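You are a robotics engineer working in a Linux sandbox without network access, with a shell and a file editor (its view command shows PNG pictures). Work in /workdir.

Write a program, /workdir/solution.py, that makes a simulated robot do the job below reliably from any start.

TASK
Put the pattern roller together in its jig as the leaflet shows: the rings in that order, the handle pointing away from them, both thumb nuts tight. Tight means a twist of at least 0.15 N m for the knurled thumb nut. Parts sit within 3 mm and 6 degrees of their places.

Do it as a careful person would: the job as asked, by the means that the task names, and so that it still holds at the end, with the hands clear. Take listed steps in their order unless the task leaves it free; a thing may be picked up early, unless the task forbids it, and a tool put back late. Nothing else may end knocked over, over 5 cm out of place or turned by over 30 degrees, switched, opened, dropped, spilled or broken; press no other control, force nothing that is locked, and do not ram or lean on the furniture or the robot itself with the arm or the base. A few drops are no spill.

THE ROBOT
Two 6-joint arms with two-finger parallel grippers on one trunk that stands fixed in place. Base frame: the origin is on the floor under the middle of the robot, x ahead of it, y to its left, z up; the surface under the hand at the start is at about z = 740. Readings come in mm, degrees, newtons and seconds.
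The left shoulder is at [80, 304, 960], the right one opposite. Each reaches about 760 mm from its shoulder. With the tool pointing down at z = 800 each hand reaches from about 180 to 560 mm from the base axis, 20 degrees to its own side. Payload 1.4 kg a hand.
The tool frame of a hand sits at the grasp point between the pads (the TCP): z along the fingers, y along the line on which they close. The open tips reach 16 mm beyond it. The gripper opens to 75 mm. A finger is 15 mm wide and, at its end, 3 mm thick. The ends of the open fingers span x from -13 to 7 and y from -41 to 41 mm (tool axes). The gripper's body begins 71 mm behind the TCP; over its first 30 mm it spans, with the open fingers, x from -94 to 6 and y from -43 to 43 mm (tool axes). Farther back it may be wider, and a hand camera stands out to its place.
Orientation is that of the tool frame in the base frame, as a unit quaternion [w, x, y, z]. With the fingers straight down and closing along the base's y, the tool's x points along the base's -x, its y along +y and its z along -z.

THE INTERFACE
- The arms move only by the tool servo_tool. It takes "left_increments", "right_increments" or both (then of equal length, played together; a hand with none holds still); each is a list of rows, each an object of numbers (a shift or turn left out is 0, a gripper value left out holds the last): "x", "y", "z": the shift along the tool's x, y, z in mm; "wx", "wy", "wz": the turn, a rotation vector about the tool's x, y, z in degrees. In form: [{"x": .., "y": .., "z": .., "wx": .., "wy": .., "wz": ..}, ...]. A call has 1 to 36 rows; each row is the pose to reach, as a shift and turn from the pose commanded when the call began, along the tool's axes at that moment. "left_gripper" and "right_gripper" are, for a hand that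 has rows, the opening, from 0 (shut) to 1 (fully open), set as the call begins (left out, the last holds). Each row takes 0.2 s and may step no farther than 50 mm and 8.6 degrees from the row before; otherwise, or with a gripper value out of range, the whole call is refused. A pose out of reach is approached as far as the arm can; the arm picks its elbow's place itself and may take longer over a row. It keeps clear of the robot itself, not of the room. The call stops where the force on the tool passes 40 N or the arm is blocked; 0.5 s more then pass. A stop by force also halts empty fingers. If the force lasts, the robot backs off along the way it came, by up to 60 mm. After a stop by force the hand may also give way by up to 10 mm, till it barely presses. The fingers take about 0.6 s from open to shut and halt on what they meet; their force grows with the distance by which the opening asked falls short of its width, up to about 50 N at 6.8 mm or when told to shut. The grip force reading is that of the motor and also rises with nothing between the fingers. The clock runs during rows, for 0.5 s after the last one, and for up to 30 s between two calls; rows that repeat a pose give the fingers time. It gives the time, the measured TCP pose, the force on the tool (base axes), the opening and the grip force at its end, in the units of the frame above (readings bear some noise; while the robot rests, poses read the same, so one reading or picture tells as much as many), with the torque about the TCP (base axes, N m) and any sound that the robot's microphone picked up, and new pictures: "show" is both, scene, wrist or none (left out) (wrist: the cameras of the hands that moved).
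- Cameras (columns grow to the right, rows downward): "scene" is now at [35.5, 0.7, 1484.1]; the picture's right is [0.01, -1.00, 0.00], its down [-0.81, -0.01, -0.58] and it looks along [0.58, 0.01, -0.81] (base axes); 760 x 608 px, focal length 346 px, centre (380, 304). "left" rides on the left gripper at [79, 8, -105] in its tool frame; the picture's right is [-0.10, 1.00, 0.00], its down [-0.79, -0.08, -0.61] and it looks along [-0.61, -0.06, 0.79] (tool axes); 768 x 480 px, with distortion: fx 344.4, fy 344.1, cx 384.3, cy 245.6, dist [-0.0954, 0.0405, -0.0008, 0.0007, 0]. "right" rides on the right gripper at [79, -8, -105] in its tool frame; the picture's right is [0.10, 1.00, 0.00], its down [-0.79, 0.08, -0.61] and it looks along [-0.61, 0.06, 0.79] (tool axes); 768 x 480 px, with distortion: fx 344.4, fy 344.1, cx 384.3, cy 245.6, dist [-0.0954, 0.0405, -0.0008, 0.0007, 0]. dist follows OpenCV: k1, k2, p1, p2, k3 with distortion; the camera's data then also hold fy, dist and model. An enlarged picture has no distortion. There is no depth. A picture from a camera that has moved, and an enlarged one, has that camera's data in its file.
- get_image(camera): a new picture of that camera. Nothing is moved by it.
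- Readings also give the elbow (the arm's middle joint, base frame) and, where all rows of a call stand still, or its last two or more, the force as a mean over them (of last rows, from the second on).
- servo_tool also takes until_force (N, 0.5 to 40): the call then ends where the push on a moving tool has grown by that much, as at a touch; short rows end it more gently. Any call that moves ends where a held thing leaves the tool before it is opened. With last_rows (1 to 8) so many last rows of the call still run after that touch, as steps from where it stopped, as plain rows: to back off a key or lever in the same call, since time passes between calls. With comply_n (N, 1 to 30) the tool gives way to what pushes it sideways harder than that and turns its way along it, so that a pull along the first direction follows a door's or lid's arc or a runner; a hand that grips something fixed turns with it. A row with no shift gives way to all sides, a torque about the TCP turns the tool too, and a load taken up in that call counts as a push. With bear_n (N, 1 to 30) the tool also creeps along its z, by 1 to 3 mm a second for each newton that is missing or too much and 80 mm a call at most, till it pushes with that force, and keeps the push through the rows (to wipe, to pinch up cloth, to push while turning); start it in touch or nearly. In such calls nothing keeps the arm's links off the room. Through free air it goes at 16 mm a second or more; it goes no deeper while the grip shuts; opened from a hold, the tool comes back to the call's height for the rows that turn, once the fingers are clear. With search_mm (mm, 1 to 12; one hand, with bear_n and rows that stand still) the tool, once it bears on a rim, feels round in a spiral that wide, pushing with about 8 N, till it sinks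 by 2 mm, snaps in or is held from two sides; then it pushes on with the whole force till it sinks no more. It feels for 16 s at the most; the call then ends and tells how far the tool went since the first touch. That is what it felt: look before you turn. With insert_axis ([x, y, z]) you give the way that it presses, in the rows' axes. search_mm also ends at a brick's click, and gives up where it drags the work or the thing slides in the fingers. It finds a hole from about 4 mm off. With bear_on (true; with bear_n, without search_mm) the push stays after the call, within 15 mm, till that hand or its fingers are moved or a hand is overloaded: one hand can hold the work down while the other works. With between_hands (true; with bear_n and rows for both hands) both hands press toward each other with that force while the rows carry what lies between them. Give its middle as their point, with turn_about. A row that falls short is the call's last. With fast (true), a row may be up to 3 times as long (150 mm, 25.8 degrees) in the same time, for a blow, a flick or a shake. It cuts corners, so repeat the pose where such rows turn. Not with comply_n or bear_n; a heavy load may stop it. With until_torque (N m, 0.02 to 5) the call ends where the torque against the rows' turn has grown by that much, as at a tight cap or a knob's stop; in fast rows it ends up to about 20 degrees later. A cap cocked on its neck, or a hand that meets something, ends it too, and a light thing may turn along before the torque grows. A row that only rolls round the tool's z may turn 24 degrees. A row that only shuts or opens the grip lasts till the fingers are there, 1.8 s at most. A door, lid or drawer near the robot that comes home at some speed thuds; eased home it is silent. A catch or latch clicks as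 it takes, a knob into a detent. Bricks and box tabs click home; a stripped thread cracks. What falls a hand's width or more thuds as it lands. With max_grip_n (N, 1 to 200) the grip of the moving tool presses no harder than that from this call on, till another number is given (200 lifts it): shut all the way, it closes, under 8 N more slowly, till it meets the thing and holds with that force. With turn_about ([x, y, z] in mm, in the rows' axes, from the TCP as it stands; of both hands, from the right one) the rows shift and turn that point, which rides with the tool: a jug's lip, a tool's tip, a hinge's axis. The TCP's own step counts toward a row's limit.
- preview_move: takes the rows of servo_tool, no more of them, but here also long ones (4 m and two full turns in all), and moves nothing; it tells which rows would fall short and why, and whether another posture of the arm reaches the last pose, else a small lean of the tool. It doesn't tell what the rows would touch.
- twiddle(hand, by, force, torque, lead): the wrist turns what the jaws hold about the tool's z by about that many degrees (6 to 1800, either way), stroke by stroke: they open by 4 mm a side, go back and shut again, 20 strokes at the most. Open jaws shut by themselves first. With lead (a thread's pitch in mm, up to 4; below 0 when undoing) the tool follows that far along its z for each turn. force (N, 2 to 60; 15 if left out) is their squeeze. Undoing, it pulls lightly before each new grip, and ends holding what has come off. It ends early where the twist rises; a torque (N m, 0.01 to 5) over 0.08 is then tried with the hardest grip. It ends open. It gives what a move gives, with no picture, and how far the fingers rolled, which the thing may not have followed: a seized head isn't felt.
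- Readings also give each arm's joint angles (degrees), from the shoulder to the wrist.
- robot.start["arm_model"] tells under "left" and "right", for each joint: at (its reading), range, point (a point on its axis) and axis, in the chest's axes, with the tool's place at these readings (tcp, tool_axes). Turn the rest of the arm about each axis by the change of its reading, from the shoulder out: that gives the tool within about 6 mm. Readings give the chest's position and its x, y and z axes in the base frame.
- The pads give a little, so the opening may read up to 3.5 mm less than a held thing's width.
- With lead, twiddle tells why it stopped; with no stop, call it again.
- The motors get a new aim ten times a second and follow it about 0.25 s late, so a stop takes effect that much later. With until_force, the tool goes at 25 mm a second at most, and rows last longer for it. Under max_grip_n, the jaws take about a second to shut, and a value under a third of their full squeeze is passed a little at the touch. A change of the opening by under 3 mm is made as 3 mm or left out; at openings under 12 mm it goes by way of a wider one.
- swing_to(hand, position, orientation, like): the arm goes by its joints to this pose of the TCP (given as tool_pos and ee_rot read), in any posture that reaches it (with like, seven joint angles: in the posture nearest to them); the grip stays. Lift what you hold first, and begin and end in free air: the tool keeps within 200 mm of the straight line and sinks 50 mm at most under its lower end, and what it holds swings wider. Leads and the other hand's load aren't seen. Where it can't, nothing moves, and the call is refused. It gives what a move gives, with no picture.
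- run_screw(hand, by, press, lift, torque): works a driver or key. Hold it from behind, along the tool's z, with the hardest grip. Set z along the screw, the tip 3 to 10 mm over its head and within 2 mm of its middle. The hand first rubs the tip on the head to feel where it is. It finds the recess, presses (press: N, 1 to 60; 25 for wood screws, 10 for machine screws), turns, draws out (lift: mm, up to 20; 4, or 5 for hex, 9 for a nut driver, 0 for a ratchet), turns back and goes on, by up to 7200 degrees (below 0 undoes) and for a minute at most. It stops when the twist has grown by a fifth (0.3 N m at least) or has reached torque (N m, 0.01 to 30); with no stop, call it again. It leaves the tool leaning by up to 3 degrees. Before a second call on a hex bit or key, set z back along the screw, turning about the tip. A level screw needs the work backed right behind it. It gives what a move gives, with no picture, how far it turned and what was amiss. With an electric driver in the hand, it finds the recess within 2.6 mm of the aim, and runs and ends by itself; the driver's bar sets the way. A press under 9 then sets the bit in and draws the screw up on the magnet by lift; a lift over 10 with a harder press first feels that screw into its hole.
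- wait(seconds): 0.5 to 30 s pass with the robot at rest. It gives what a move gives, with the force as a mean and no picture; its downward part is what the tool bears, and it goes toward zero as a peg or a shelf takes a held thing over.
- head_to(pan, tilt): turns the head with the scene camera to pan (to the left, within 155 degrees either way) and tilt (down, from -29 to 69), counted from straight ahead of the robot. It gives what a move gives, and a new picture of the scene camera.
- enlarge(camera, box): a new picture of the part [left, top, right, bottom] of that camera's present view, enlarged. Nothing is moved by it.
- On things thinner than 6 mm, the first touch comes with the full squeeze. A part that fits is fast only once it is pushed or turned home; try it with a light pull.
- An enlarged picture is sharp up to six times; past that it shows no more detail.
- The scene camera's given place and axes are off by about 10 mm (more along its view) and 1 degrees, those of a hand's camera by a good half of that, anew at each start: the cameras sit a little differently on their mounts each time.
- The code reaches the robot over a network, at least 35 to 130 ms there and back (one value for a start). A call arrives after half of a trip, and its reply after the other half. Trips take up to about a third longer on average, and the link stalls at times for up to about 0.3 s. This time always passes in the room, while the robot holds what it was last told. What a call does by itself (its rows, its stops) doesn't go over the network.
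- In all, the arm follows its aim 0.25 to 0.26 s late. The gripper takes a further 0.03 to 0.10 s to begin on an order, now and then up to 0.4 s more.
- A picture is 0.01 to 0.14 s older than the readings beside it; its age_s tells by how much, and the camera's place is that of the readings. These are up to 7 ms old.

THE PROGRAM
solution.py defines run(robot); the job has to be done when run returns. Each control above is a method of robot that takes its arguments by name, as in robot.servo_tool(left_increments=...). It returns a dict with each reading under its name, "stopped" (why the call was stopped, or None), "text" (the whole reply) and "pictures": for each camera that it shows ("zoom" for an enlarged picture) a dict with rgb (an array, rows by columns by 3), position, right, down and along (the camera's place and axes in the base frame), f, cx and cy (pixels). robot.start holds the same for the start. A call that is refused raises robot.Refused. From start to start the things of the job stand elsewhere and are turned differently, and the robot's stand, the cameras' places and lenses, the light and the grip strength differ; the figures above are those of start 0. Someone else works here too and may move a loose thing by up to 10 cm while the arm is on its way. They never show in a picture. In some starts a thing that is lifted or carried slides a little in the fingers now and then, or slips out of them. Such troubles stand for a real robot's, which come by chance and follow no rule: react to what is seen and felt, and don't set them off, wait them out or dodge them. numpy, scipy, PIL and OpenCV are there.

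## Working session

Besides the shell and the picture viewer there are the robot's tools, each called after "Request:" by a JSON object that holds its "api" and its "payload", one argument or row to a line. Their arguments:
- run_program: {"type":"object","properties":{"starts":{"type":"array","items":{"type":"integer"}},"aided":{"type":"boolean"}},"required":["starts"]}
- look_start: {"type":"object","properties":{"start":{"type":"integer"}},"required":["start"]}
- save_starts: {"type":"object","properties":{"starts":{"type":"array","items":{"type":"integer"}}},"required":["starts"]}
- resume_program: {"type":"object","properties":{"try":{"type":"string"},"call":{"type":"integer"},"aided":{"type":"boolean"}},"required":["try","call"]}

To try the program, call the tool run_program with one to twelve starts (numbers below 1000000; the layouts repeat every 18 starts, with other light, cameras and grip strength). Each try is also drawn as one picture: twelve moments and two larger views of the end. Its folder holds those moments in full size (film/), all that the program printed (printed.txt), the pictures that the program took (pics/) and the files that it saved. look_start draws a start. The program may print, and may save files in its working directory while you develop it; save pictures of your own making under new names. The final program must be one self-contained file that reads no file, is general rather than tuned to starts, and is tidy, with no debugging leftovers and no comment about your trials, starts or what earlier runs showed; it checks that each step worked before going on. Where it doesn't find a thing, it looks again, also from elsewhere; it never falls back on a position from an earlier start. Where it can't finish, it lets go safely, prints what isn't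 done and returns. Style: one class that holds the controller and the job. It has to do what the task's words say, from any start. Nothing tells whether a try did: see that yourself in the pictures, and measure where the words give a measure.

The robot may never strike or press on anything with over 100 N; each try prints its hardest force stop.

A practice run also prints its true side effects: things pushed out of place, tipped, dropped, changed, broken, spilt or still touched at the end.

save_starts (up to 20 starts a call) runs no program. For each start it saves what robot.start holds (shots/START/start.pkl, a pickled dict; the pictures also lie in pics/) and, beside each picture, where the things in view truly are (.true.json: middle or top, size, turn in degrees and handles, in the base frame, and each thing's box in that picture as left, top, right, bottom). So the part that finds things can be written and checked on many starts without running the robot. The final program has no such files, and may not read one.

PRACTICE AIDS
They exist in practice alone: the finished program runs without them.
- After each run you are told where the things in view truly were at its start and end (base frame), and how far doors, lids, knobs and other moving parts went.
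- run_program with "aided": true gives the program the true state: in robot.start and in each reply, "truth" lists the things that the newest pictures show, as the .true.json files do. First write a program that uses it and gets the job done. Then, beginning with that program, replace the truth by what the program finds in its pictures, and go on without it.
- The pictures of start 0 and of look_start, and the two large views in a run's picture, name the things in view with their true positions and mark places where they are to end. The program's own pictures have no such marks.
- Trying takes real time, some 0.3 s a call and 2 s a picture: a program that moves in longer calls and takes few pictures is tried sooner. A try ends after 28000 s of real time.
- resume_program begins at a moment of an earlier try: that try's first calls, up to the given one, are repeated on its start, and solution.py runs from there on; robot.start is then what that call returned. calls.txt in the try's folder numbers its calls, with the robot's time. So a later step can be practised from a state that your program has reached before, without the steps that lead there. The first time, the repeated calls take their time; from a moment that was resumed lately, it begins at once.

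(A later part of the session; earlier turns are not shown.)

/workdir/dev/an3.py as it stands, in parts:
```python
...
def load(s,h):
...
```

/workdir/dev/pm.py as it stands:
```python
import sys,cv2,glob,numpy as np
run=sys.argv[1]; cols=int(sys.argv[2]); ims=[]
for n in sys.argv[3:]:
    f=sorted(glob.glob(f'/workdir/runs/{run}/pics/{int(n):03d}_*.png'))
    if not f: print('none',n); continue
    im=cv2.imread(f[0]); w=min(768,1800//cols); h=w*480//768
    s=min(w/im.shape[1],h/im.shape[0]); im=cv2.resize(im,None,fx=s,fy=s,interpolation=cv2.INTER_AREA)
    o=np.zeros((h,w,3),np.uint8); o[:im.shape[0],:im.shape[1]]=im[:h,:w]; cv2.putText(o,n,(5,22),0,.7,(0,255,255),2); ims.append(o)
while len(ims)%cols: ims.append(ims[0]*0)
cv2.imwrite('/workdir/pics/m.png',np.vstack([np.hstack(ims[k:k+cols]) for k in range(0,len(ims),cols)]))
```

```bash
cd /workdir && cat src/i_look.py; cat src/z_debug.py; cat build.sh
```

```text
    # ---------------------------------------------------------------- looking around

    def scene_view(self, pan, tilt):
        self.state = self.robot.head_to(pan=pan, tilt=tilt)
        corners = np.array([(x, y, BOARD_HEIGHT) for x in (200, 780) for y in (-560, 600)])
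        return self.mosaic(self.as_view(self.state['pictures']['scene']), corners)

    def overview(self):
        """Parks the arms and gives the scene camera's view, placed by where it shows the board."""
        for arm in self.arms:
            self.park(arm)
        for pan, tilt in (0, 55), (10, 48), (-10, 62):
            view = self.scene_view(pan, tilt)
            board = self.find_board(view)
            if board is not None:
                break
        else:
            raise RuntimeError('the board is not to be seen')
        view.pose = inv(board) @ view.pose
        view.rgb *= self.white_gain(view)
        if not any(arm.sights for arm in self.arms):
            self.base = inv(board)
            self.map_room(self.find_leaflet(view))
        return view

    def find_lean(self, view):
        """How the frame has tipped in its jig, or None if it is so near upright that it rights itself."""
        things = [(FRAME, JIG), *self.placed(self.seated)]
        scores = [self.seek(view, [(form, lean @ pose) for form, pose in things], 1)[0] for lean in TIPPED]
        if max(scores) < .3:
            raise RuntimeError("the frame doesn't stand in its jig")
        lean = TIPPED[np.argmax(scores)]
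        return lean if abs(gap(EYE, lean)[4]) > 5.5 else None

    def survey(self, step=None):
        """Sees that the frame stands upright and finds the loose parts, also a step's on its rod."""
        view = self.overview()
        lean = self.find_lean(view) if self.seated else None
        if lean is not None:
            self.stand_up(lean)
            view = self.overview()
            if self.find_lean(view) is not None:
                raise RuntimeError('the frame leans in its jig')
        earlier, self.parts = self.parts, []
        threaded = step and self.find_on_rod(view, step, self.world()[1:])
        if threaded is not None:
            self.parts.append(Record(name=step.name, pose=threaded))
        for name in KINDS:
            screens, wanted = self.world()[1:], self.missing(name)
            found = self.detect(view, name, wanted, screens)
            found += [(CERTAIN - .02, part.pose) for part in earlier
                      if part.name == name and not self.on_rod(part.pose) and self.covered(view, part, screens) > .4
                      and all(norm(gap(part.pose, other)[:3]) > 12 for _, other in found)]
            found.sort(key=lambda item: -item[0])
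            self.parts += [Record(name=name, pose=pose) for _, pose in found[:wanted]]

    def covered(self, view, part, screens):
        """The share of a part that the screens hide."""
        return self.hidden(view.pose[:3, 3], carry(part.pose, KINDS[part.name].form.skin), screens, -.5).mean()

    def missing(self, name):
        return KINDS[name].count - sum(thing.name == name for thing in self.parts + self.seated)

    def forget(self, part):
        self.parts = [other for other in self.parts if other is not part]

    def doubt(self, part):
        """Forgets a part, and thinks less of whatever is found at its place from now on."""
        self.forget(part)
        self.doubted.append(part.pose[:3, 3])

    def viewpoints(self, arm, target, elbows=(55, 130)):
        """Joint readings, well above the work and within a range of the elbow, from which the hand sees the target."""
        postures = self.dice.uniform((-45, -20, elbows[0], 0, 60, -103), (70, 80, elbows[1], 80, 120, 103), (20000, 6))
        tools = self.forward(arm, postures)
        seen = (inv(tools @ self.mount(arm)) @ (*target, 1))[:, :3]
        fit = (abs(seen[:, :2] / abs(seen[:, 2:]) - (0, -.15)) < (.7, .35)).all(1) & (abs(seen[:, 2] - 240) < 240)
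        floor = np.where(norm(tools[:, :2, 3] - JIG[:2, 3], axis=1) < 120, 195, 110)
        postures = postures[fit & (tools[:, 2, 3] > floor) & (tools[:, 2, 3] < 230) & (tools[:, 2, 2] < -.75)][:400]
        return postures[self.leeway(arm, postures, self.cloud(75), self.relief()) == MARGINS[-1]]

    def learn_arm(self, arm):
        """Looks at the jig from postures far apart, some near full stretch, to learn where the hand truly is."""
        tried = []
        self.grip(arm, 75)
        for wanted, elbows in (4, (55, 130)), (6, (30, 38)):
            postures = self.viewpoints(arm, JIG[:3, 3] + 40 * UP, elbows)
            while len(postures) and len(arm.sights) < wanted and len(tried) < wanted + 6:
                others = tried or [postures.mean(0)]
                apart = norm((postures[:, None] - others) * (3, 1, 1, 1, 1, 1), axis=2).min(1)
                tried.append(postures[apart.argmax() if tried else apart.argmin()])
                if self.travel(arm, tried[-1]) and (arm.fingers or self.sight_fingers(arm)):
                    self.take_bearings(arm)
            if len(arm.sights) < 3:
                raise RuntimeError(f"the {arm.name} hand can't take its bearings")
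        self.park(arm)

    def search(self, name):
        """Looks for a part that the scene camera doesn't show, with the hands' cameras."""
        found = []
        for x, y in (100, 20), (100, 130), (100, -110), (0, 260), (0, -260), (-100, 0), (130, 340), (130, -340):
            arm = self.arms[y < 50]
            postures = self.viewpoints(arm, (x, y, 0))
            tools = arm.bias @ self.forward(arm, postures[np.argsort(-abs(postures[:, 5]))[:3]])
            if not any(self.go_to(arm, tool, tool) for tool in tools):
                continue
            self.take_bearings(arm)
            view = self.hand_view(arm)
            view.rgb *= self.white_gain(view)
            found += self.detect(view, name, 1, self.world()[1:] + self.fingers(arm))
            if any(score > CERTAIN for score, _ in found):
                break
        if not found:
            self.doubted = []
            raise RuntimeError('it is nowhere to be seen')
        self.parts.append(Record(name=name, pose=max(found, key=lambda item: item[0])[1]))

    def close_view(self, arm, name, pose, *more):
        corners = carry(pose, KINDS[name].form.corners)
        return self.hand_view(arm, np.vstack([corners - 6, corners + 6, *more]))

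    def measure(self, arm, part):
        """A loose part's pose as seen from close by, and the view."""
        view, screens = self.close_view(arm, part.name, part.pose), self.world(part)[1:]
        if self.covered(view, part, screens) > .75:
            return part.pose, view
        pose, share = self.refine(view, part.name, [part.pose], screens + self.fingers(arm))
        if share < .6:
            self.doubt(part)
            raise RuntimeError('it is not where it was')
        return pose, view

    def inspect(self, arm, part):
        pose, view = self.measure(arm, part)
        part.pose = self.settle(view, part.name, pose, -UP, 2.5)

    def check_hold(self, arm, view=None):
        """Measures how the part sits between the pads, which let it slide and swivel but keep it square to them."""
        held, tool = arm.held, self.tool(arm)
        view = view or self.close_view(arm, held.name, tool @ held.pose)
        view = Record(**{**vars(view), 'pose': self.mount(arm)})
        screens = [(FRAME, JIG), *self.fingers(arm), *self.placed(self.seated)]
        screens = [(form, inv(tool) @ pose) for form, pose in screens]
        square = moved(held.planned, gap(held.planned, held.pose) * (1, 1, 1, 0, 1, 0))
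        askew = .3 if 'ring' in held.name else 1.5
        for swivels, slack in ([0], askew), (range(-60, 61, 10), askew), ([0], 8):
            guesses = shift(PAD) @ turn(1, swivels) @ shift(-PAD) @ square
            pose, share = self.refine(view, held.name, guesses, screens, (4, 4, 4, slack, 8, slack), held.squash)
            if share > .5:
                held.pose = pose
                return
        raise RuntimeError("it doesn't sit in the fingers as it should")

    def gauge_squash(self, arm, before):
        """Finds how much the grip narrows a rubber ring, which makes it look farther away than just before."""
        held, eye = arm.held, self.mount(arm)[:3, 3]
        view, scale = self.close_view(arm, held.name, self.tool(arm) @ held.pose), 1.
        for _ in range(3):
            self.check_hold(arm, view)
            scale = np.clip(scale * norm(before[:3, 3] - eye) / norm(held.pose[:3, 3] - eye), .94, .99)
            held.squash = EYE - (1 - scale) * np.outer(*[np.r_[held.pose[1, :3], 0]] * 2)

    def sight_rods(self, arm, anchor, view, screens):
        """Corrects a trusted bias of the arm by where the view shows the rods.

        The joints' play is small: what goes beyond it is the frame leaning in its jig, and isn't followed."""
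        things = self.fixed()[1:] + self.placed(part for part in self.seated if part.name == 'plate')
        screens = screens + self.fingers(arm) + self.placed(part for part in self.seated if part.name != 'plate')
        slide, pivot = self.seek(view, things, 3, screens)[1], JIG[:3, 3] + (SHOULDER + 10) * UP
        motion, share, _ = self.fit([view], [(form, slide @ pose) for form, pose in things], pivot,
                                    (1, 1, 1, .25, .25, .25), screens, (8, 5, 3, 2, 2))
        if share > .35:
            error = gap(motion @ slide @ shift(pivot), shift(pivot))
            arm.bias = nudge(error * min(1, 2 / norm(error[:3])), pivot) @ anchor
            view.pose = arm.bias @ inv(anchor) @ view.pose

    def check_aim(self, arm, anchor):
        """Measures the held part and the rods in one close picture."""
        arm.bias = anchor
        view = self.close_view(arm, arm.held.name, self.tool(arm) @ arm.held.pose, ROD_ENDS)
        self.check_hold(arm, view)
        self.sight_rods(arm, anchor, view, self.carried(arm))


# ================= development only =================
import os, pickle, time, traceback, base64, zlib
np.set_printoptions(precision=1, suppress=True, linewidth=220)
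OUT = open('out.txt', 'w')
T0 = time.time()
DBG = Record(view=None, n=0, fits=[], truth=None, seeks=[])
def LOG(*a):
    print(*a, file=OUT, flush=True)
def desc(T):
    return '%s h%.0f l%.0f r%.0f' % (T[:3, 3], np.degrees(np.arctan2(-T[0, 1], T[1, 1])), np.degrees(np.arcsin(-T[2, 0].clip(-1, 1))), np.degrees(np.arcsin(T[2, 1].clip(-1, 1))))
def pdesc(T):
    return '%s ax%s yaw%.1f' % (T[:3, 3], np.degrees(np.arcsin(T[:2, 2].clip(-1, 1))) * np.sign(T[2, 2]), np.degrees(np.arctan2(T[1, 0], T[0, 0])))
def snap(self, tag, things, screens=()):
    v = DBG.view; DBG.n += 1
    im = np.clip(v.rgb, 0, 255).astype(np.uint8).copy()
    try:
        for u in self.project(v, self.outline(v, things, screens)[0])[0]: cv2.circle(im, tuple((u * 16).astype(int)), 14, (0, 255, 0), -1, cv2.LINE_AA, 4)
    except Exception: pass
    cv2.putText(im, '%d %s' % (DBG.n, tag), (5, 25), 0, .8, (255, 255, 255), 2)
    cv2.imwrite('d%03d.jpg' % DBG.n, im[..., ::-1], [1, 80])
    return '#%d' % DBG.n
def true_of(name, near):
    T = DBG.truth
    if not T: return ''
    T = T['things'] if isinstance(T, dict) else T
    for t in T:
        if 'board' in t['name']: DBG.board = np.array([*t['centre'][:2], 752])
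    c = [t for t in T if name.split()[0] in t['name']]
    if not c or not hasattr(DBG, 'board'): return ''
    t = min(c, key=lambda t: norm(t['centre'] - DBG.board - near))
    return 'TRUE %s t%s y%s' % (t['centre'] - DBG.board - JIG[:3, 3] * (near[2] > 60), t.get('tilt'), t.get('yaw'))
def wrap(name, after=None, before=None):
    inner = getattr(Roller, name)
    def outer(self, *a, **k):
        if before: before(self, *a, **k)
        mark = len(DBG.fits)
        try:
            r = inner(self, *a, **k)
        except RuntimeError as e:
            LOG('%6.1f !! %s: %s' % (self.state['time_s'], name, e), np.array(DBG.fits[mark:][-4:]) * 100)
            if name in ('inspect', 'check_hold'): LOG('    ', snap(self, 'FAILED ' + name, self.placed(self.parts) + self.carried(a[0]), self.fingers(a[0])))
            raise
        if after:
            m = after(self, r, *a, **k)
            if m: LOG('%6.1f %s:' % (self.state['time_s'], name), m, (np.array(DBG.fits[mark:][-3:]) * 100).round().astype(int) if DBG.fits[mark:] else '')
        return r
    setattr(Roller, name, outer)
def keep(self, r, *a, **k): DBG.view = r
wrap('hand_view', keep); wrap('scene_view', keep)
wrap('fit', lambda self, r, *a, **k: DBG.fits.append(r[1]))
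wrap('seek', lambda self, r, *a, **k: DBG.seeks.append(r[0]))
wrap('survey', lambda self, r, *a: snap(self, 'survey', self.world()) + ' ' + '; '.join('%s %s' % (p.name, p.pose[:3, 3].round()) for p in self.parts))
def bearings_before(self, arm, *a): DBG.tool = self.tool(arm)
wrap('take_bearings', lambda self, r, arm: '%s %s off %s bias %s q3 %.0f v %s' % (arm.name, r, gap(DBG.tool, self.tool(arm)), gap(inv(arm.bias) @ self.tool(arm), self.tool(arm))[:3], self.angles(arm)[2], arm.errors[24:].round()) + ('' if r else snap(self, 'bearings', self.world())), bearings_before)
wrap('detect', lambda self, r, view, name, wanted, screens: '%s %s' % (name, [(round(s, 2), p[:3, 3].round()) for s, p in r]) if len(r) < wanted or any(s < .78 for s, _ in r) else None)
wrap('sight_fingers', lambda self, r, arm: str(arm.errors[18:24]))
def inspect_before(self, arm, part): DBG.pose = part.pose
wrap('inspect', lambda self, r, arm, part: '%s %s moved %s %s %s' % (part.name, pdesc(part.pose), gap(DBG.pose, part.pose), snap(self, 'inspect', [(KINDS[part.name].form, part.pose)], self.fingers(arm)), true_of(part.name, part.pose[:3, 3])), inspect_before)
def hold_before(self, arm, view=None): DBG.hold = arm.held.pose
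wrap('check_hold', lambda self, r, arm, view=None: None if view else '%s slid %s w %.1f F %s %s %s' % ('SINK ' + pdesc(inv(JIG) @ self.tool(arm) @ arm.held.pose) if DBG.pushing else '', gap(DBG.hold, arm.held.pose)[[0, 1, 2, 4]], self.width(arm), np.array(self.state[arm.name + '_wrist_force']).round(), snap(self, 'hold', self.carried(arm), self.fingers(arm)), true_of(arm.held.name, (self.tool(arm) @ arm.held.pose)[:3, 3])), hold_before)
wrap('check_aim', lambda self, r, arm, anchor: '%s corr %s slid %s F %s %s %s' % (pdesc(inv(JIG) @ self.tool(arm) @ arm.held.pose), gap(anchor @ inv(arm.bias) @ self.tool(arm), self.tool(arm))[:3], gap(DBG.hold, arm.held.pose)[[0, 1, 2, 4]], np.array(self.state[arm.name + '_wrist_force']).round(), snap(self, 'aim', [(FRAME, JIG)] + self.placed(self.seated) + self.carried(arm), self.fingers(arm)), true_of(arm.held.name, (self.tool(arm) @ arm.held.pose)[:3, 3])), bearings_before)
def rod_before(self, *a): DBG.seeks.clear()
wrap('find_on_rod', lambda self, r, view, step, screens: '%s score %.2f at seat %.2f median %.2f %s %s' % (None if r is None else (r[2, 3] - step.pose[2, 3]), max(DBG.seeks), DBG.seeks[0], np.median(DBG.seeks), snap(self, 'rod', [(KINDS[step.name].form, step.pose if r is None else r)], screens), true_of(step.name, (step.pose)[:3, 3])), rod_before)
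wrap('approach', lambda self, r, plan: None if r else 'NO', lambda self, plan: LOG('       plan %s %s q%.2f open %s %s %s' % (plan.part.name, plan.arm.name, plan.quality, plan.opening, desc(plan.part.pose @ plan.grasp), '' if not hasattr(plan, 'spot') else plan.carry_out.__name__ + ' to ' + pdesc(plan.spot))))
wrap('release', None, lambda self, arm, opening: LOG('       release at', desc(self.tool(arm)), pdesc(self.tool(arm) @ arm.held.pose) if arm.held else ''))
def follow_before(self, arm, path, pace, *a, **k):
    DBG.pushing = k.get('pushing')
    if np.ndim(pace): LOG('       travel %s to %s pace %s' % (arm.name, desc(arm.bias @ self.forward(arm, path[-1])), np.percentile(pace, (0, 25, 50)).round()))
wrap('follow', None, follow_before)
wrap('reach', lambda self, r, arm, tool, *a: 'miss %s' % gap(self.tool(arm), tool) if self.miss(arm, tool) > (a[0] if a else 1) + .3 else None)
wrap('servo', lambda self, r, arm, *a, **k: ' '.join(x for x in self.state if 'reach' in x))
wrap('sight_nut', lambda self, r, *a: 'height %.2f' % r)
wrap('plan_strokes', lambda self, r, *a: 'q%.2f %s lean %s %s' % (r.quality, r.arm.name, r.lean, r.headings[[0, -1]]) if r.quality else 'none')
wrap('stroke', lambda self, r, plan, part, *a, **k: '%s %s | %s | %s' % (a, (float(r[0]), r[1]), DBG.stroke, true_of('nut', part.pose[:3, 3])))
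def stroke_after(self, r, arm, path, *a, **k):
    if a and np.ndim(a[0]) == 0 and a[0] == 20: DBG.stroke = 'at %s T %s F %s w %.1f %s %s' % (desc(inv(JIG) @ self.tool(arm) @ shift(-.5, 0, 10)), (np.array(self.state[arm.name + '_ft_torque']) * 100).round(), np.array(self.state[arm.name + '_wrist_force']).round(), self.width(arm), str(self.state['stopped'])[:50], true_of('frame', JIG[:3, 3] + 70 * UP))
wrap('follow', stroke_after)
wrap('gauge_squash', lambda self, r, arm, before: 'scale %.3f' % np.linalg.det(arm.held.squash))
wrap('allowed', lambda self, r, *a: None if r else 'NO')
wrap('go_to', lambda self, r, *a: None if r else 'NO')
wrap('find_lean', lambda self, r, view: '%s scores %s' % (r if r is None else gap(EYE, r)[4], (np.array(DBG.seeks) * 100).round().astype(int)), rod_before)
wrap('stand_up', lambda self, r, lean: true_of('nut', STEPS[12].pose[:3, 3]) + ' done')
wrap('thread'); wrap('fetch'); wrap('lay_down'); wrap('screw')
def checkpoint(self, step):
    LOG('===== step', step.index, step.name, 'time %.1f real %.0f' % (self.state['time_s'], time.time() - T0), true_of('frame', JIG[:3, 3] + 70 * UP))
    arms = [{k: v for k, v in vars(a).items() if k != 'lens'} | {'lens': Record(f=a.lens.f, centre=a.lens.centre)} for a in self.arms]
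    if not os.path.exists('state%02d.pkl' % step.index): pickle.dump(dict(base=self.base, parts=self.parts, seated=len(self.seated), arms=arms, leaflet=DBG.leaflet, time=self.state['time_s']), open('state%02d.pkl' % step.index, 'wb'))
wrap('install', None, checkpoint)
def keep_leaflet(self, r, *a): DBG.leaflet = r
wrap('find_leaflet', keep_leaflet)
class Spy:
    def __init__(self, robot): self.robot = robot
    def __getattr__(self, name):
        f = getattr(self.robot, name)
        if name in ('start', 'Refused'): return f
        def call(**k):
            r = f(**k)
            for line in r.get('text', '').split('\n'):
                if 'sound' in line or 'heard' in line: LOG('       SOUND', line)
            if r.get('truth'): DBG.truth = r['truth']
            return r
        return call
RESUME = None
def resume(robot):
    s = pickle.loads(zlib.decompress(base64.b64decode(RESUME)))
    self = Roller.__new__(Roller)
    self.robot, self.state, self.dice, self.shunned = robot, robot.start, np.random.default_rng(0), []; self.doubted = []
    self.base, self.parts, self.seated, self.arms = s['base'], s['parts'], [Record(name=t.name, pose=t.pose) for t in STEPS[:s['seated']]], [Record(**a) for a in s['arms']]
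    for a in self.arms: a.errors = np.r_[a.errors, 0, 0, 0][:27]; vars(a).setdefault('play', 0.); vars(a).setdefault('scatter', np.zeros(6)); vars(a).setdefault('doubt', 1.)
    DBG.leaflet = s['leaflet']; self.map_room(s['leaflet'])
    if 'left_tool_pos' not in self.state: self.state = robot.wait(seconds=.5)
    return self
def run(robot):
    try:
        if RESUME:
            self = resume(Spy(robot))
            print(self.assemble())
            for arm in self.arms: self.park(arm)
        else:
            Roller(Spy(robot)).build()
    except Exception:
        LOG(traceback.format_exc()); print('CRASH', traceback.format_exc().splitlines()[-1])
    LOG('real %.0f' % (time.time() - T0))
#!/bin/bash
# build.sh [debug|final] ; build.sh resume TRY STEP [extra.py]
cd /workdir
cat src/[a-y]_*.py > solution.py
[ "$1" = final ] && exit
cat src/z_debug.py >> solution.py
if [ "$1" = resume ]; then python - "$2" "$3" <<'P'
import sys,pickle,base64,zlib
raw=open('/workdir/runs/%s/state%02d.pkl'%(sys.argv[1],int(sys.argv[2])),'rb').read(); t=pickle.loads(raw)['time']
open('/workdir/solution.py','a').write('RESUME = %r\n'%base64.b64encode(zlib.compress(raw)))
c=[l.split() for l in open('/workdir/runs/%s/calls.txt'%sys.argv[1])]
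print('time',t,[x for x in c if x[3]=='servo_tool' and float(x[1])<=t+.11][-2:])
P
[ -n "$4" ] && cat "$4" >> solution.py
fi
python -m py_compile solution.py
if [ "$1" = debug ] && [ -n "$2" ]; then cat "$2" >> solution.py; python -m py_compile solution.py; fi
```

```bash
cd /workdir && python dev/pm.py 053_start86 4 490 494 496 498 503 504 506 508 510 512 514 516 518 520 522 524
```

```text
(no output)
```

View /workdir/pics/m.png

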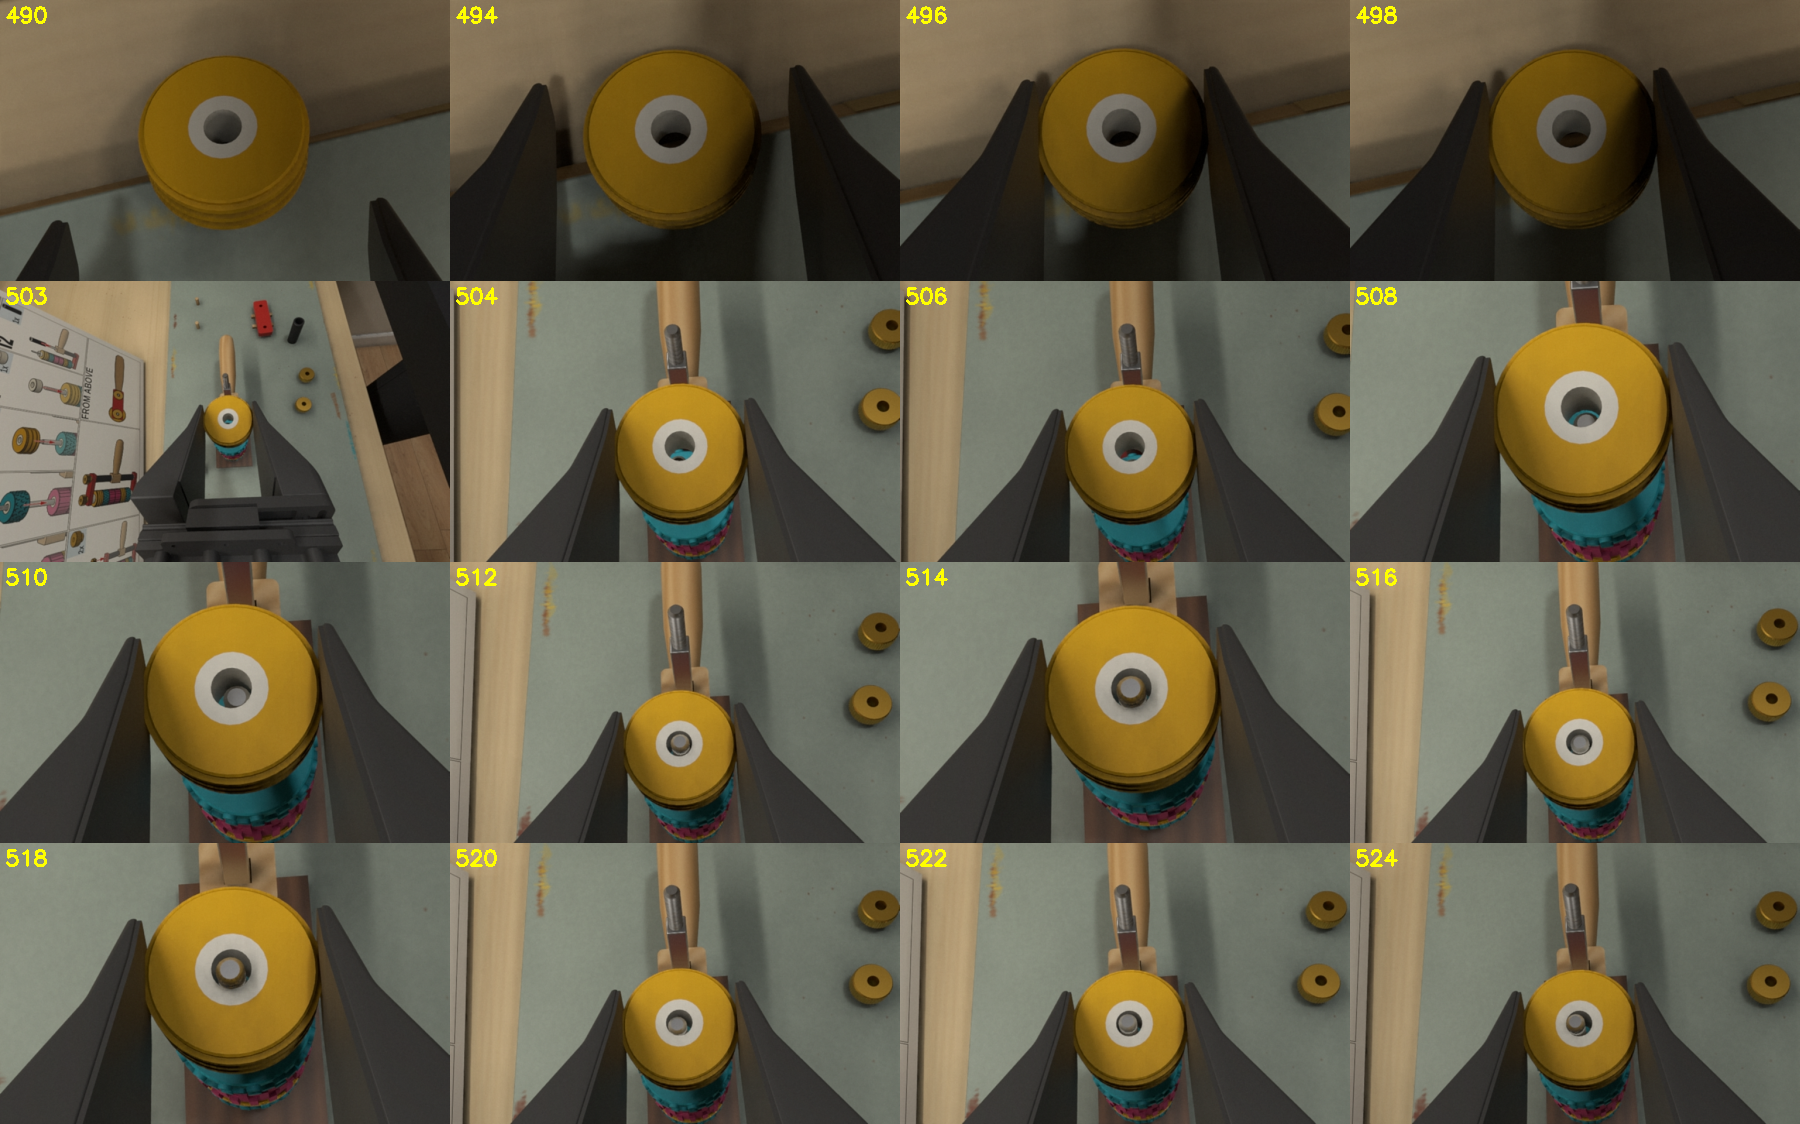

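```bash
cd /workdir && python dev/pm.py 053_start86 5 526 528 530 532 534 537 539 541 543 545 547 549 551 553 555 557 559 561 563 565 567 570 572 574; python - <<'P'
import json,glob,numpy as np
np.set_printoptions(precision=1,suppress=True)
for n in [490,494,496,498,503,504,506,508,510,512,514,516,518,520,522,524,526,528,530,532,534,537,539,541,543,545,547,549,551,553,555,557,559,561,563,565,567,570,572,574]:
    j=json.load(open(f'runs/053_start86/pics/{n}_zoom.json'))
    print(n, np.array(j['position']), np.round(j['along'],3).tolist(), round(j['f']))
print(j)
P
```

```text
490 [199.2 287.1 946.6] [0.323, -0.053, -0.945] 1373
494 [180.2 293.9 895.6] [0.315, -0.045, -0.948] 1106
496 [180.3 294.3 895.7] [0.315, -0.045, -0.948] 1109
498 [180.  294.3 903.5] [0.317, -0.046, -0.947] 1107
503 [ 403.   165.3 1053.9] [0.098, -0.312, -0.945] 326
504 [ 403.   165.3 1053.9] [0.098, -0.312, -0.945] 871
506 [ 404.2  162.6 1047.1] [0.094, -0.324, -0.941] 866
508 [ 405.   163.9 1038.7] [0.098, -0.324, -0.941] 1172
510 [ 404.4  163.2 1033.4] [0.1, -0.324, -0.941] 1172
512 [ 404.1  162.7 1025.2] [0.098, -0.325, -0.941] 743
514 [ 405.5  152.1 1025.4] [0.09, -0.269, -0.959] 1155
516 [ 405.5  163.3 1027.5] [0.094, -0.318, -0.943] 754
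518 [ 404.3  153.3 1024.8] [0.096, -0.272, -0.957] 1155
520 [ 404.4  163.4 1026.3] [0.096, -0.326, -0.941] 758
522 [ 404.4  164.4 1026.4] [0.097, -0.325, -0.941] 749
524 [ 402.8  162.3 1025.2] [0.095, -0.326, -0.941] 749
526 [ 403.6  162.3 1026.9] [0.101, -0.328, -0.939] 762
528 [ 404.1  152.2 1025. ] [0.098, -0.265, -0.959] 1155
530 [ 404.5  164.7 1027.7] [0.102, -0.318, -0.942] 743
532 [ 402.8  165.2 1025.9] [0.102, -0.328, -0.939] 743
534 [ 405.2  154.6 1024.8] [0.092, -0.271, -0.958] 1155
537 [ 405.4  163.7 1026.8] [0.09, -0.319, -0.944] 749
539 [ 404.   152.7 1024.8] [0.098, -0.268, -0.958] 1155
541 [ 404.5  162.1 1027.2] [0.098, -0.32, -0.942] 763
543 [ 403.9  153.1 1025.2] [0.099, -0.269, -0.958] 1155
545 [ 403.4  165.3 1027.5] [0.099, -0.322, -0.941] 747
547 [ 402.8  164.1 1026. ] [0.096, -0.332, -0.938] 754
549 [ 403.4  154.5 1024.4] [0.101, -0.282, -0.954] 1155
551 [ 404.1  163.7 1025.8] [0.1, -0.323, -0.941] 749
553 [ 405.1  153.8 1024.9] [0.094, -0.273, -0.957] 1155
555 [ 405.5  164.6 1026.6] [0.097, -0.322, -0.942] 743
557 [ 404.5  167.4 1026.1] [0.095, -0.332, -0.939] 740
559 [ 403.7  155.7 1024.4] [0.102, -0.276, -0.956] 1155
561 [ 403.9  163.4 1027.1] [0.097, -0.326, -0.94] 762
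563 [ 403.7  166.3 1026.8] [0.103, -0.336, -0.936] 758
565 [ 404.1  154.2 1025. ] [0.097, -0.278, -0.956] 1155
567 [ 405.3  162.7 1026. ] [0.094, -0.327, -0.94] 762
570 [ 404.3  152.3 1025.4] [0.098, -0.271, -0.958] 1155
572 [ 404.6  167.  1026.8] [0.099, -0.327, -0.94] 740
574 [ 404.6  157.2 1025.4] [0.098, -0.276, -0.956] 1155
{'position': [404.6, 157.2, 1025.4], 'right': [-0.9899, 0.0709, -0.1222], 'down': [0.1015, 0.9586, -0.2662], 'along': [0.0982, -0.276, -0.9562], 'f': 1155.4, 'cx': 380.0, 'cy': 250.2, 'age_s': 0.102}
```

View /workdir/pics/m.png

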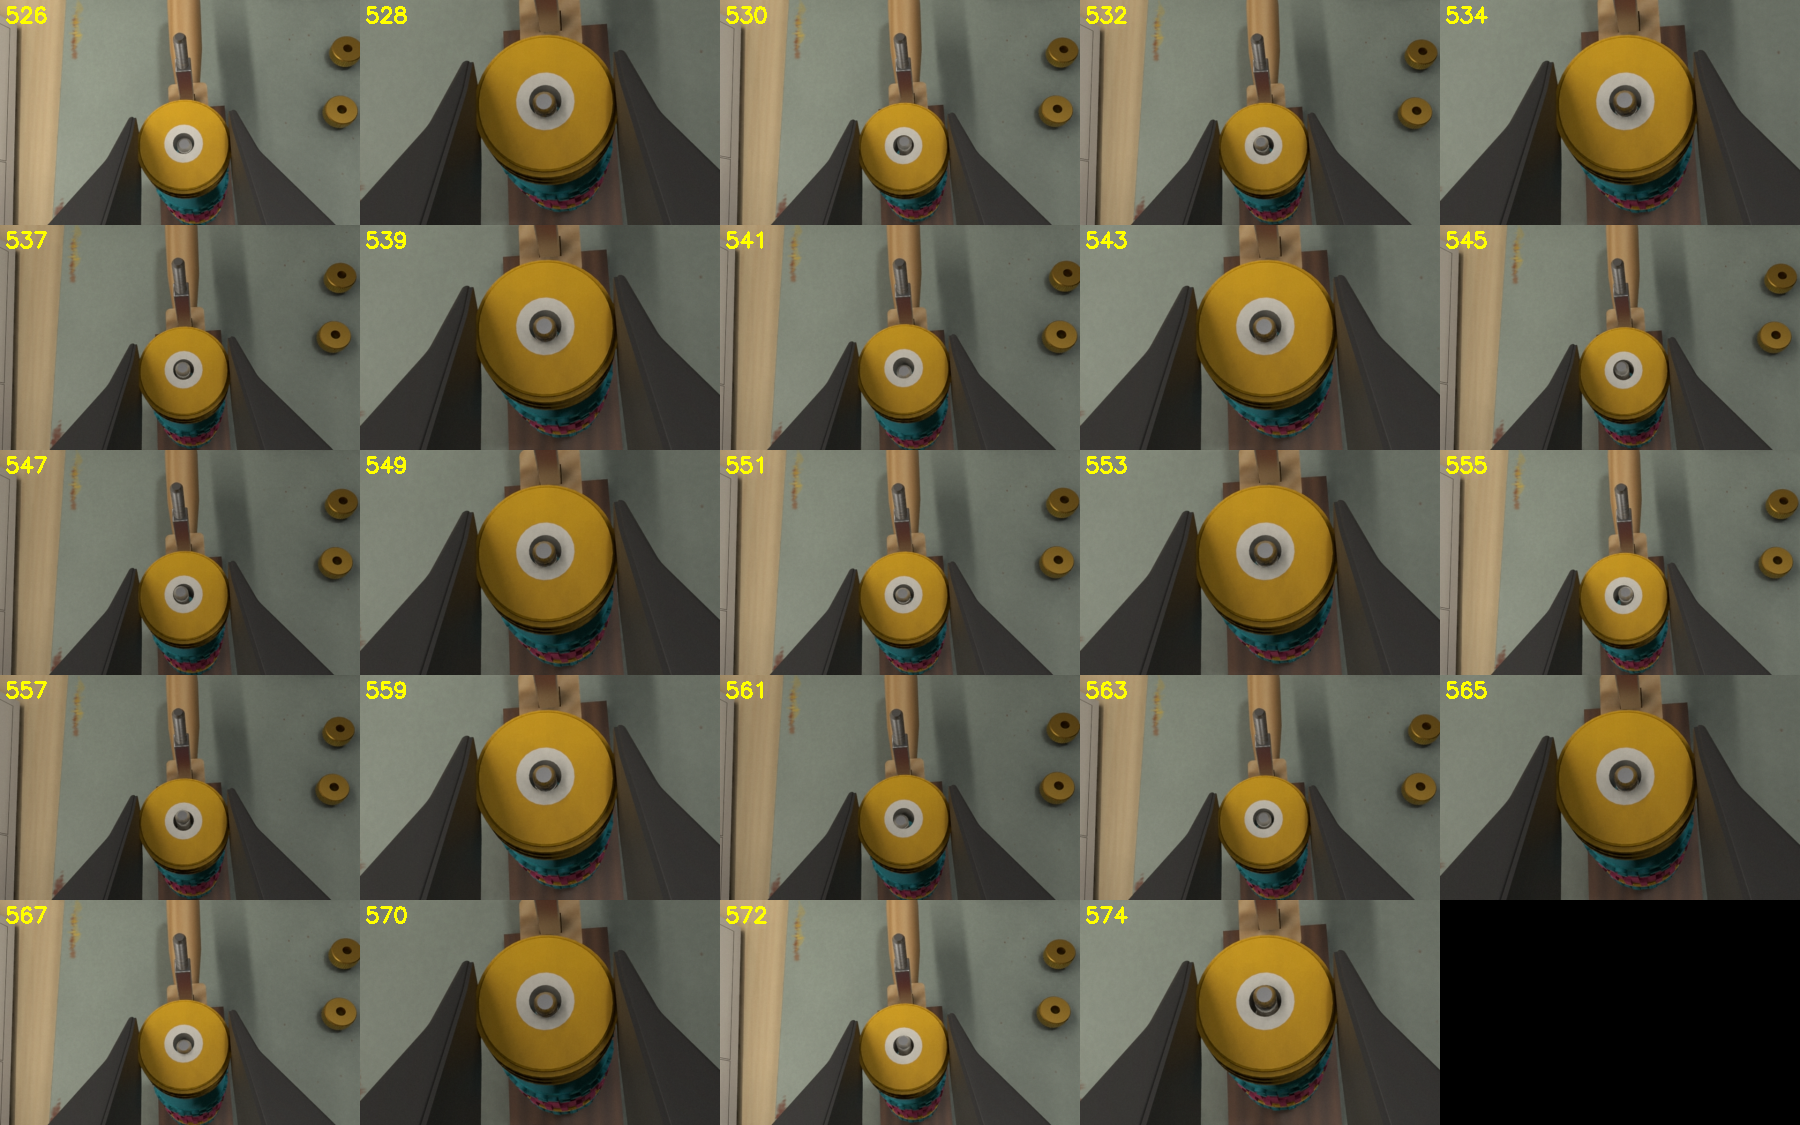

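```bash
cd /workdir && cat dev/prep1.py dev/slid2.py; cat src/a_head.py | sed -n 1,200p; sed -n '/^KINDS/,$p' src/b_models.py
```

```text
def run(robot):
    self = Roller(Spy(robot))
    self.prepare()
    checkpoint(self, STEPS[0])

def run(robot):
    self = resume(Spy(robot))
    try:
        self.seated = [Record(name=t.name, pose=t.pose) for t in STEPS[:13]]
        self.parts = []
        self.survey(STEPS[13])
        print(self.assemble())
        for arm in self.arms: self.park(arm)
    except Exception:
        LOG(traceback.format_exc()); print('CRASH', traceback.format_exc().splitlines()[-1])
"""Puts the pattern roller together in its jig.

Lengths are mm, angles degrees, poses 4 x 4 matrices. The world frame is the project board's: its origin
is the middle of the board's top, x points away from the robot and z up. A part's z runs along its hole.
"""
from contextlib import suppress
from types import SimpleNamespace as Record

import cv2
import numpy as np
from numpy.linalg import inv, norm
from scipy.optimize import least_squares
from scipy.spatial import ConvexHull
from scipy.spatial.transform import Rotation

EYE = np.eye(4)
UP = np.array([0., 0., 1.])


def turn(axis, angle):
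    """Turns about x, y or z (0, 1 or 2) by one angle or an array of them."""
    angle = np.radians(angle)
    i, j = (axis + 1) % 3, (axis + 2) % 3
    pose = np.tile(EYE, np.shape(angle) + (1, 1))
    pose[..., i, i] = pose[..., j, j] = np.cos(angle)
    pose[..., j, i] = np.sin(angle)
    pose[..., i, j] = -np.sin(angle)
    return pose


def shift(*offset):
    """Shifts by a vector, an array of vectors, or x, y and z."""
    offset = np.asarray(offset[0] if len(offset) == 1 else offset, float)
    pose = np.tile(EYE, offset.shape[:-1] + (1, 1))
    pose[..., :3, 3] = offset
    return pose


def nudge(step, pivot=(0, 0, 0)):
    """Shifts the pivot by step[:3] and turns about it by the rotation vector step[3:]."""
    pose = EYE.copy()
    pose[:3, :3] = Rotation.from_rotvec(step[3:], degrees=True).as_matrix()
    pose[:3, 3] = step[:3] + pivot - pose[:3, :3] @ pivot
    return pose


def gap(a, b):
    """The shift and rotation vector, in the outer frame, that lead from pose a to pose b."""
    spin = Rotation.from_matrix(b[..., :3, :3] @ np.swapaxes(a[..., :3, :3], -1, -2))
    return np.concatenate([b[..., :3, 3] - a[..., :3, 3], spin.as_rotvec(degrees=True)], -1)


def moved(pose, step):
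    return nudge(step, pose[:3, 3]) @ pose


def carry(pose, points):
    return points @ np.swapaxes(pose[..., :3, :3], -1, -2) + pose[..., None, :3, 3]


def unit(vector):
    return vector / (norm(vector, axis=-1, keepdims=True) + 1e-12)


def finest(plans):
    return max(plans, key=lambda plan: plan.quality)


def loop(z, half_x, half_y=None, corner=0., at=(0, 0), sides=40):
    """A level circle, or a level rectangle with rounded corners."""
    if half_y is None:
        half_y = corner = half_x
    else:
        sides = 16 if corner else 4
    angle = (np.arange(sides) + .5) * 2 * np.pi / sides
    ray = np.c_[np.cos(angle), np.sin(angle)]
    flat = np.sign(ray) * [half_x - corner, half_y - corner] + corner * ray / np.cos(np.pi / sides) ** .67
    return np.c_[flat + at, np.full(sides, float(z))]


def lathe(*profile, **options):
    return np.vstack([loop(z, radius, **options) for z, radius in profile])


def block(low, high, half_x, half_y, corner=0., at=(0, 0), bevel=0.):
    levels = ((low, bevel), (low + bevel, 0), (high - bevel, 0), (high, bevel))
    return np.vstack([loop(z, half_x - cut, half_y - cut, corner and corner - cut, at) for z, cut in levels])


def shape(solids, marks=(), step=2.5, trust=1.):
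    """A union of convex solids, cut up into short edges whose weight is the trust.

    Marks are further edges: (loop, 1 on top or -1 beneath, weight)."""
    edges, planes = [], []
    for points in solids:
        hull = ConvexHull(points)
        planes.append(np.unique(hull.equations.round(5), axis=0))
        for face, neighbours in enumerate(hull.neighbors):
            for corner, other in enumerate(neighbours):
                one, two = hull.equations[[face, other], :3]
                if face < other and one @ two < .9999:
                    crease = one @ two < (.8 if max(abs(one[2]), abs(two[2])) > .999 else .45)
                    edges.append((*points[np.delete(hull.simplices[face], corner)], one, two, crease, trust))
    for points, side, weight in marks:
        edges += [(a, b, side * UP, side * UP, True, weight) for a, b in zip(points, np.roll(points, 1, 0))]
    pieces = [np.r_[a + (b - a) * (k + .5) / count, unit(b - a), one, two, crease, weight * norm(b - a) / count]
              for a, b, one, two, crease, weight in edges
              for count in [int(np.ceil(norm(b - a) / step))] for k in range(count)]
    pieces, corners = np.array(pieces), np.vstack(solids or [points for points, _, _ in marks])
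    skin = np.vstack([corners, pieces[:, :3]])
    balls = [np.r_[points.mean(0), norm(points - points.mean(0), axis=1).max()] for points in solids]
    return Record(planes=planes, balls=np.array(balls), corners=corners, solids=solids,
                  skin=skin[np.unique((skin / 3).round(), axis=0, return_index=True)[1]],
                  point=pieces[:, :3], along=pieces[:, 3:6], faces=pieces[:, 6:12].reshape(-1, 2, 3),
                  crease=pieces[:, 12] > 0, weight=pieces[:, 13])


def depth(form, points):
    """How far points lie outside a shape; below zero inside."""
    return np.min([(points @ planes[:, :3].T + planes[:, 3]).max(-1) for planes in form.planes], 0)


def crust(form, spacing):
    """Points all over a shape's surface."""
    low, high = form.corners.min(0), form.corners.max(0)
    grid = np.stack(np.meshgrid(*map(np.arange, low + .1, high, [1.5] * 3)), -1).reshape(-1, 3)
    outside = depth(form, grid)
    points = np.vstack([form.corners, grid[(outside < 0) & (outside > -1.6)]])
    return np.vstack([form.corners, points[np.unique((points / spacing).round(), axis=0, return_index=True)[1]]])
KINDS = {
    'teal ring': kind(RING, 'teal', 2, 40, DISC_RESTS, DISC_LEANS),
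    'pink ring': kind(RING, 'pink', 2, 40, DISC_RESTS, DISC_LEANS),
    'yellow ring': kind(RING, 'yellow', 2, 40, DISC_RESTS, DISC_LEANS),
    'sleeve': kind(SLEEVE, 'black', 2, 18, DISC_RESTS),
    'plate': kind(PLATE, 'red', 1, 26,
                  rests=[*turn(2, np.arange(0, 180, 6)), *turn(2, np.arange(0, 180, 10)) @ turn(0, 90)],
                  holds=[shift(x, 0, 0) @ way for x in (0, -12, 12, -24, 24) for way in (EYE, ABOUT_TURN)],
                  twins=[turn(0, roll + cant) @ way for roll in (0, 180) for cant in (0, -2, 2, -3, 3, -4, 4)
                         for way in (EYE, ABOUT_TURN)]),
    'handle': kind(HANDLE, 'wood', 1, 22, sides=turn(0, [0, 90, 180, 270]), twins=[EYE, FLIP],
                   rests=[pose @ turn(0, roll) for pose in turn(2, np.arange(0, 360, 6)) for roll in (0, 90)],
                   holds=[shift(x, 0, 0) @ turn(0, roll) @ way for x in (38, 58) for roll in HALF_AROUND
                          for way in (EYE, ABOUT_TURN)]),
    'nut': kind(NUT, 'brass', 2, 24, sides=turn(1, [0, 90, 105, 180]), twins=SPINS,
                rests=[EYE, FLIP, *SPINS[::2] @ LYING, *SPINS[::2] @ turn(1, 49)],
                leans=[pose @ turn(1, lean) for pose in turn(2, AROUND) for lean in (25, 70, 120, 150)]),
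    'bush': kind(BUSH, 'white', 2, 22, DISC_RESTS, DISC_LEANS),
}


def step_of(index, name, y, z):
    """A step of the leaflet: a part's seat, the rims that its underside passes, the height above the seat at
    which it is let go, and that under which it can't have got stuck on the way."""
    half = KINDS[name].half
    rims = [rim for rim in (TIP, SHOULDER) if rim > z - half + 5]
    drop = {'handle': 1., 'plate': 3., 'nut': 7.}.get(name) or np.clip(SHOULDER - 10 + half - z, 3.5, 50)
    home = {'handle': 2.5, 'plate': 2.5, 'nut': 9.5}.get(name, 4.5)
    return Record(index=index, name=name, pose=JIG @ shift(0, y, z) @ turn(2, -90), rims=rims, drop=drop, home=home)


STEPS = [step_of(index, *seat) for index, seat in enumerate([
    ('bush', ROUND_ROD, 12), ('sleeve', SQUARE_ROD, 30), ('teal ring', ROUND_ROD, 24),
    ('yellow ring', ROUND_ROD, 40), ('pink ring', ROUND_ROD, 56), ('handle', SQUARE_ROD, 64),
    ('pink ring', ROUND_ROD, 72), ('teal ring', ROUND_ROD, 88), ('yellow ring', ROUND_ROD, 104),
    ('bush', ROUND_ROD, 116), ('sleeve', SQUARE_ROD, 98), ('plate', 0, 124.5),
    ('nut', ROUND_ROD, 135.5), ('nut', SQUARE_ROD, 135.5)])]
# The agreement with a picture from which on a find may be a part, and that from which on it surely is one.
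LIKELY, CERTAIN = .64, .8
# Where to feel for a hole, along and across the camera's line of sight.
FEELERS = [(0, 0), (0, 0), (-.8, 0), (.8, 0), (0, 0), (-1.5, 0), (0, .6), (0, -.6), (1.5, 0), (-.8, 0),
           (-2.2, 0), (2.2, 0)]
# The cant at which a ring's hole touches the stud at the top and is centred on it at the bottom.
CANT = 5.3
# The twist that the nuts are tightened with, in N m, and the fingers' opening between two strokes.
TIGHT, NUT_OPENING = .3, 38.
```

```bash
cd /workdir && ./build.sh debug dev/prep1.py && tail -5 solution.py
```

```text
def run(robot):
    self = Roller(Spy(robot))
    self.prepare()
    checkpoint(self, STEPS[0])
```

Request:
{"api": "run_program", "payload": {
  "starts": [86],
  "aided": true
}}

```text
start 86: the program ran to its end; ended at 94 s after 69 calls; force stops 0; side effects: none; picture: runs/054_start86/film.png
truly, at the start (base frame, mm): white bush middle [476.0, 144.0, 756.0], turned 34.0 degrees; teal pattern ring middle [357.0, 432.0, 760.0], turned 30.0 degrees; yellow pattern ring middle [241.0, 143.0, 760.0], turned 178.0 degrees; pink pattern ring middle [468.0, 280.0, 760.0], turned 37.0 degrees; pink pattern ring middle [237.0, 49.0, 760.0], turned 174.0 degrees; teal pattern ring middle [480.0, 384.0, 760.0], turned 124.0 degrees; yellow pattern ring middle [229.0, 290.0, 758.0], turned 78.0 degrees; white bush middle [326.0, 138.0, 756.0], turned 89.0 degrees; black sleeve middle [284.0, -202.0, 774.0], turned -146.0 degrees; black sleeve middle [300.0, -81.0, 774.0], turned -142.0 degrees; wooden handle middle [410.0, -131.0, 764.0], turned -93.0 degrees; side plate middle [350.0, -130.0, 761.0], turned -87.0 degrees; knurled thumb nut middle [304.0, 51.0, 759.0], turned -117.0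 degrees; knurled thumb nut middle [290.0, -2.0, 759.0], turned -111.0 degrees; roller frame middle [420.0, 90.0, 823.0], turned -90.0 degrees; roller project board middle [385.0, 70.0, 753.0], turned -90.0 degrees
truly, at the end (base frame, mm): white bush middle [476.0, 144.0, 756.0], turned 34.0 degrees; teal pattern ring middle [357.0, 432.0, 760.0], turned 30.0 degrees; yellow pattern ring middle [241.0, 143.0, 760.0], turned 178.0 degrees; pink pattern ring middle [468.0, 280.0, 760.0], turned 37.0 degrees; pink pattern ring middle [237.0, 49.0, 760.0], turned 174.0 degrees; teal pattern ring middle [480.0, 384.0, 760.0], turned 124.0 degrees; yellow pattern ring middle [229.0, 290.0, 758.0], turned 78.0 degrees; white bush middle [326.0, 138.0, 756.0], turned 89.0 degrees; black sleeve middle [284.0, -202.0, 774.0], turned -146.0 degrees; black sleeve middle [300.0, -81.0, 774.0], turned -142.0 degrees; wooden handle middle [410.0, -131.0, 764.0], turned -93.0 degrees; side plate middle [350.0, -130.0, 761.0], turned -87.0 degrees; knurled thumb nut middle [304.0, 51.0, 759.0], turned -117.0 degrees; knurled thumb nut middle [290.0, -2.0, 759.0], turned -111.0 degrees; teal t-shirt middle [579.0, -446.0, 772.0], its own corners (two of the hem, then the upper outer ends) [[491.0, -453.0, 742.0], [564.0, -441.0, 741.0], [624.0, -544.0, 741.0], [520.0, -370.0, 741.0]], the middle of its top edge [666.0, -469.0, 742.0], 21% lying open; roller frame middle [420.0, 90.0, 823.0], turned -90.0 degrees
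```

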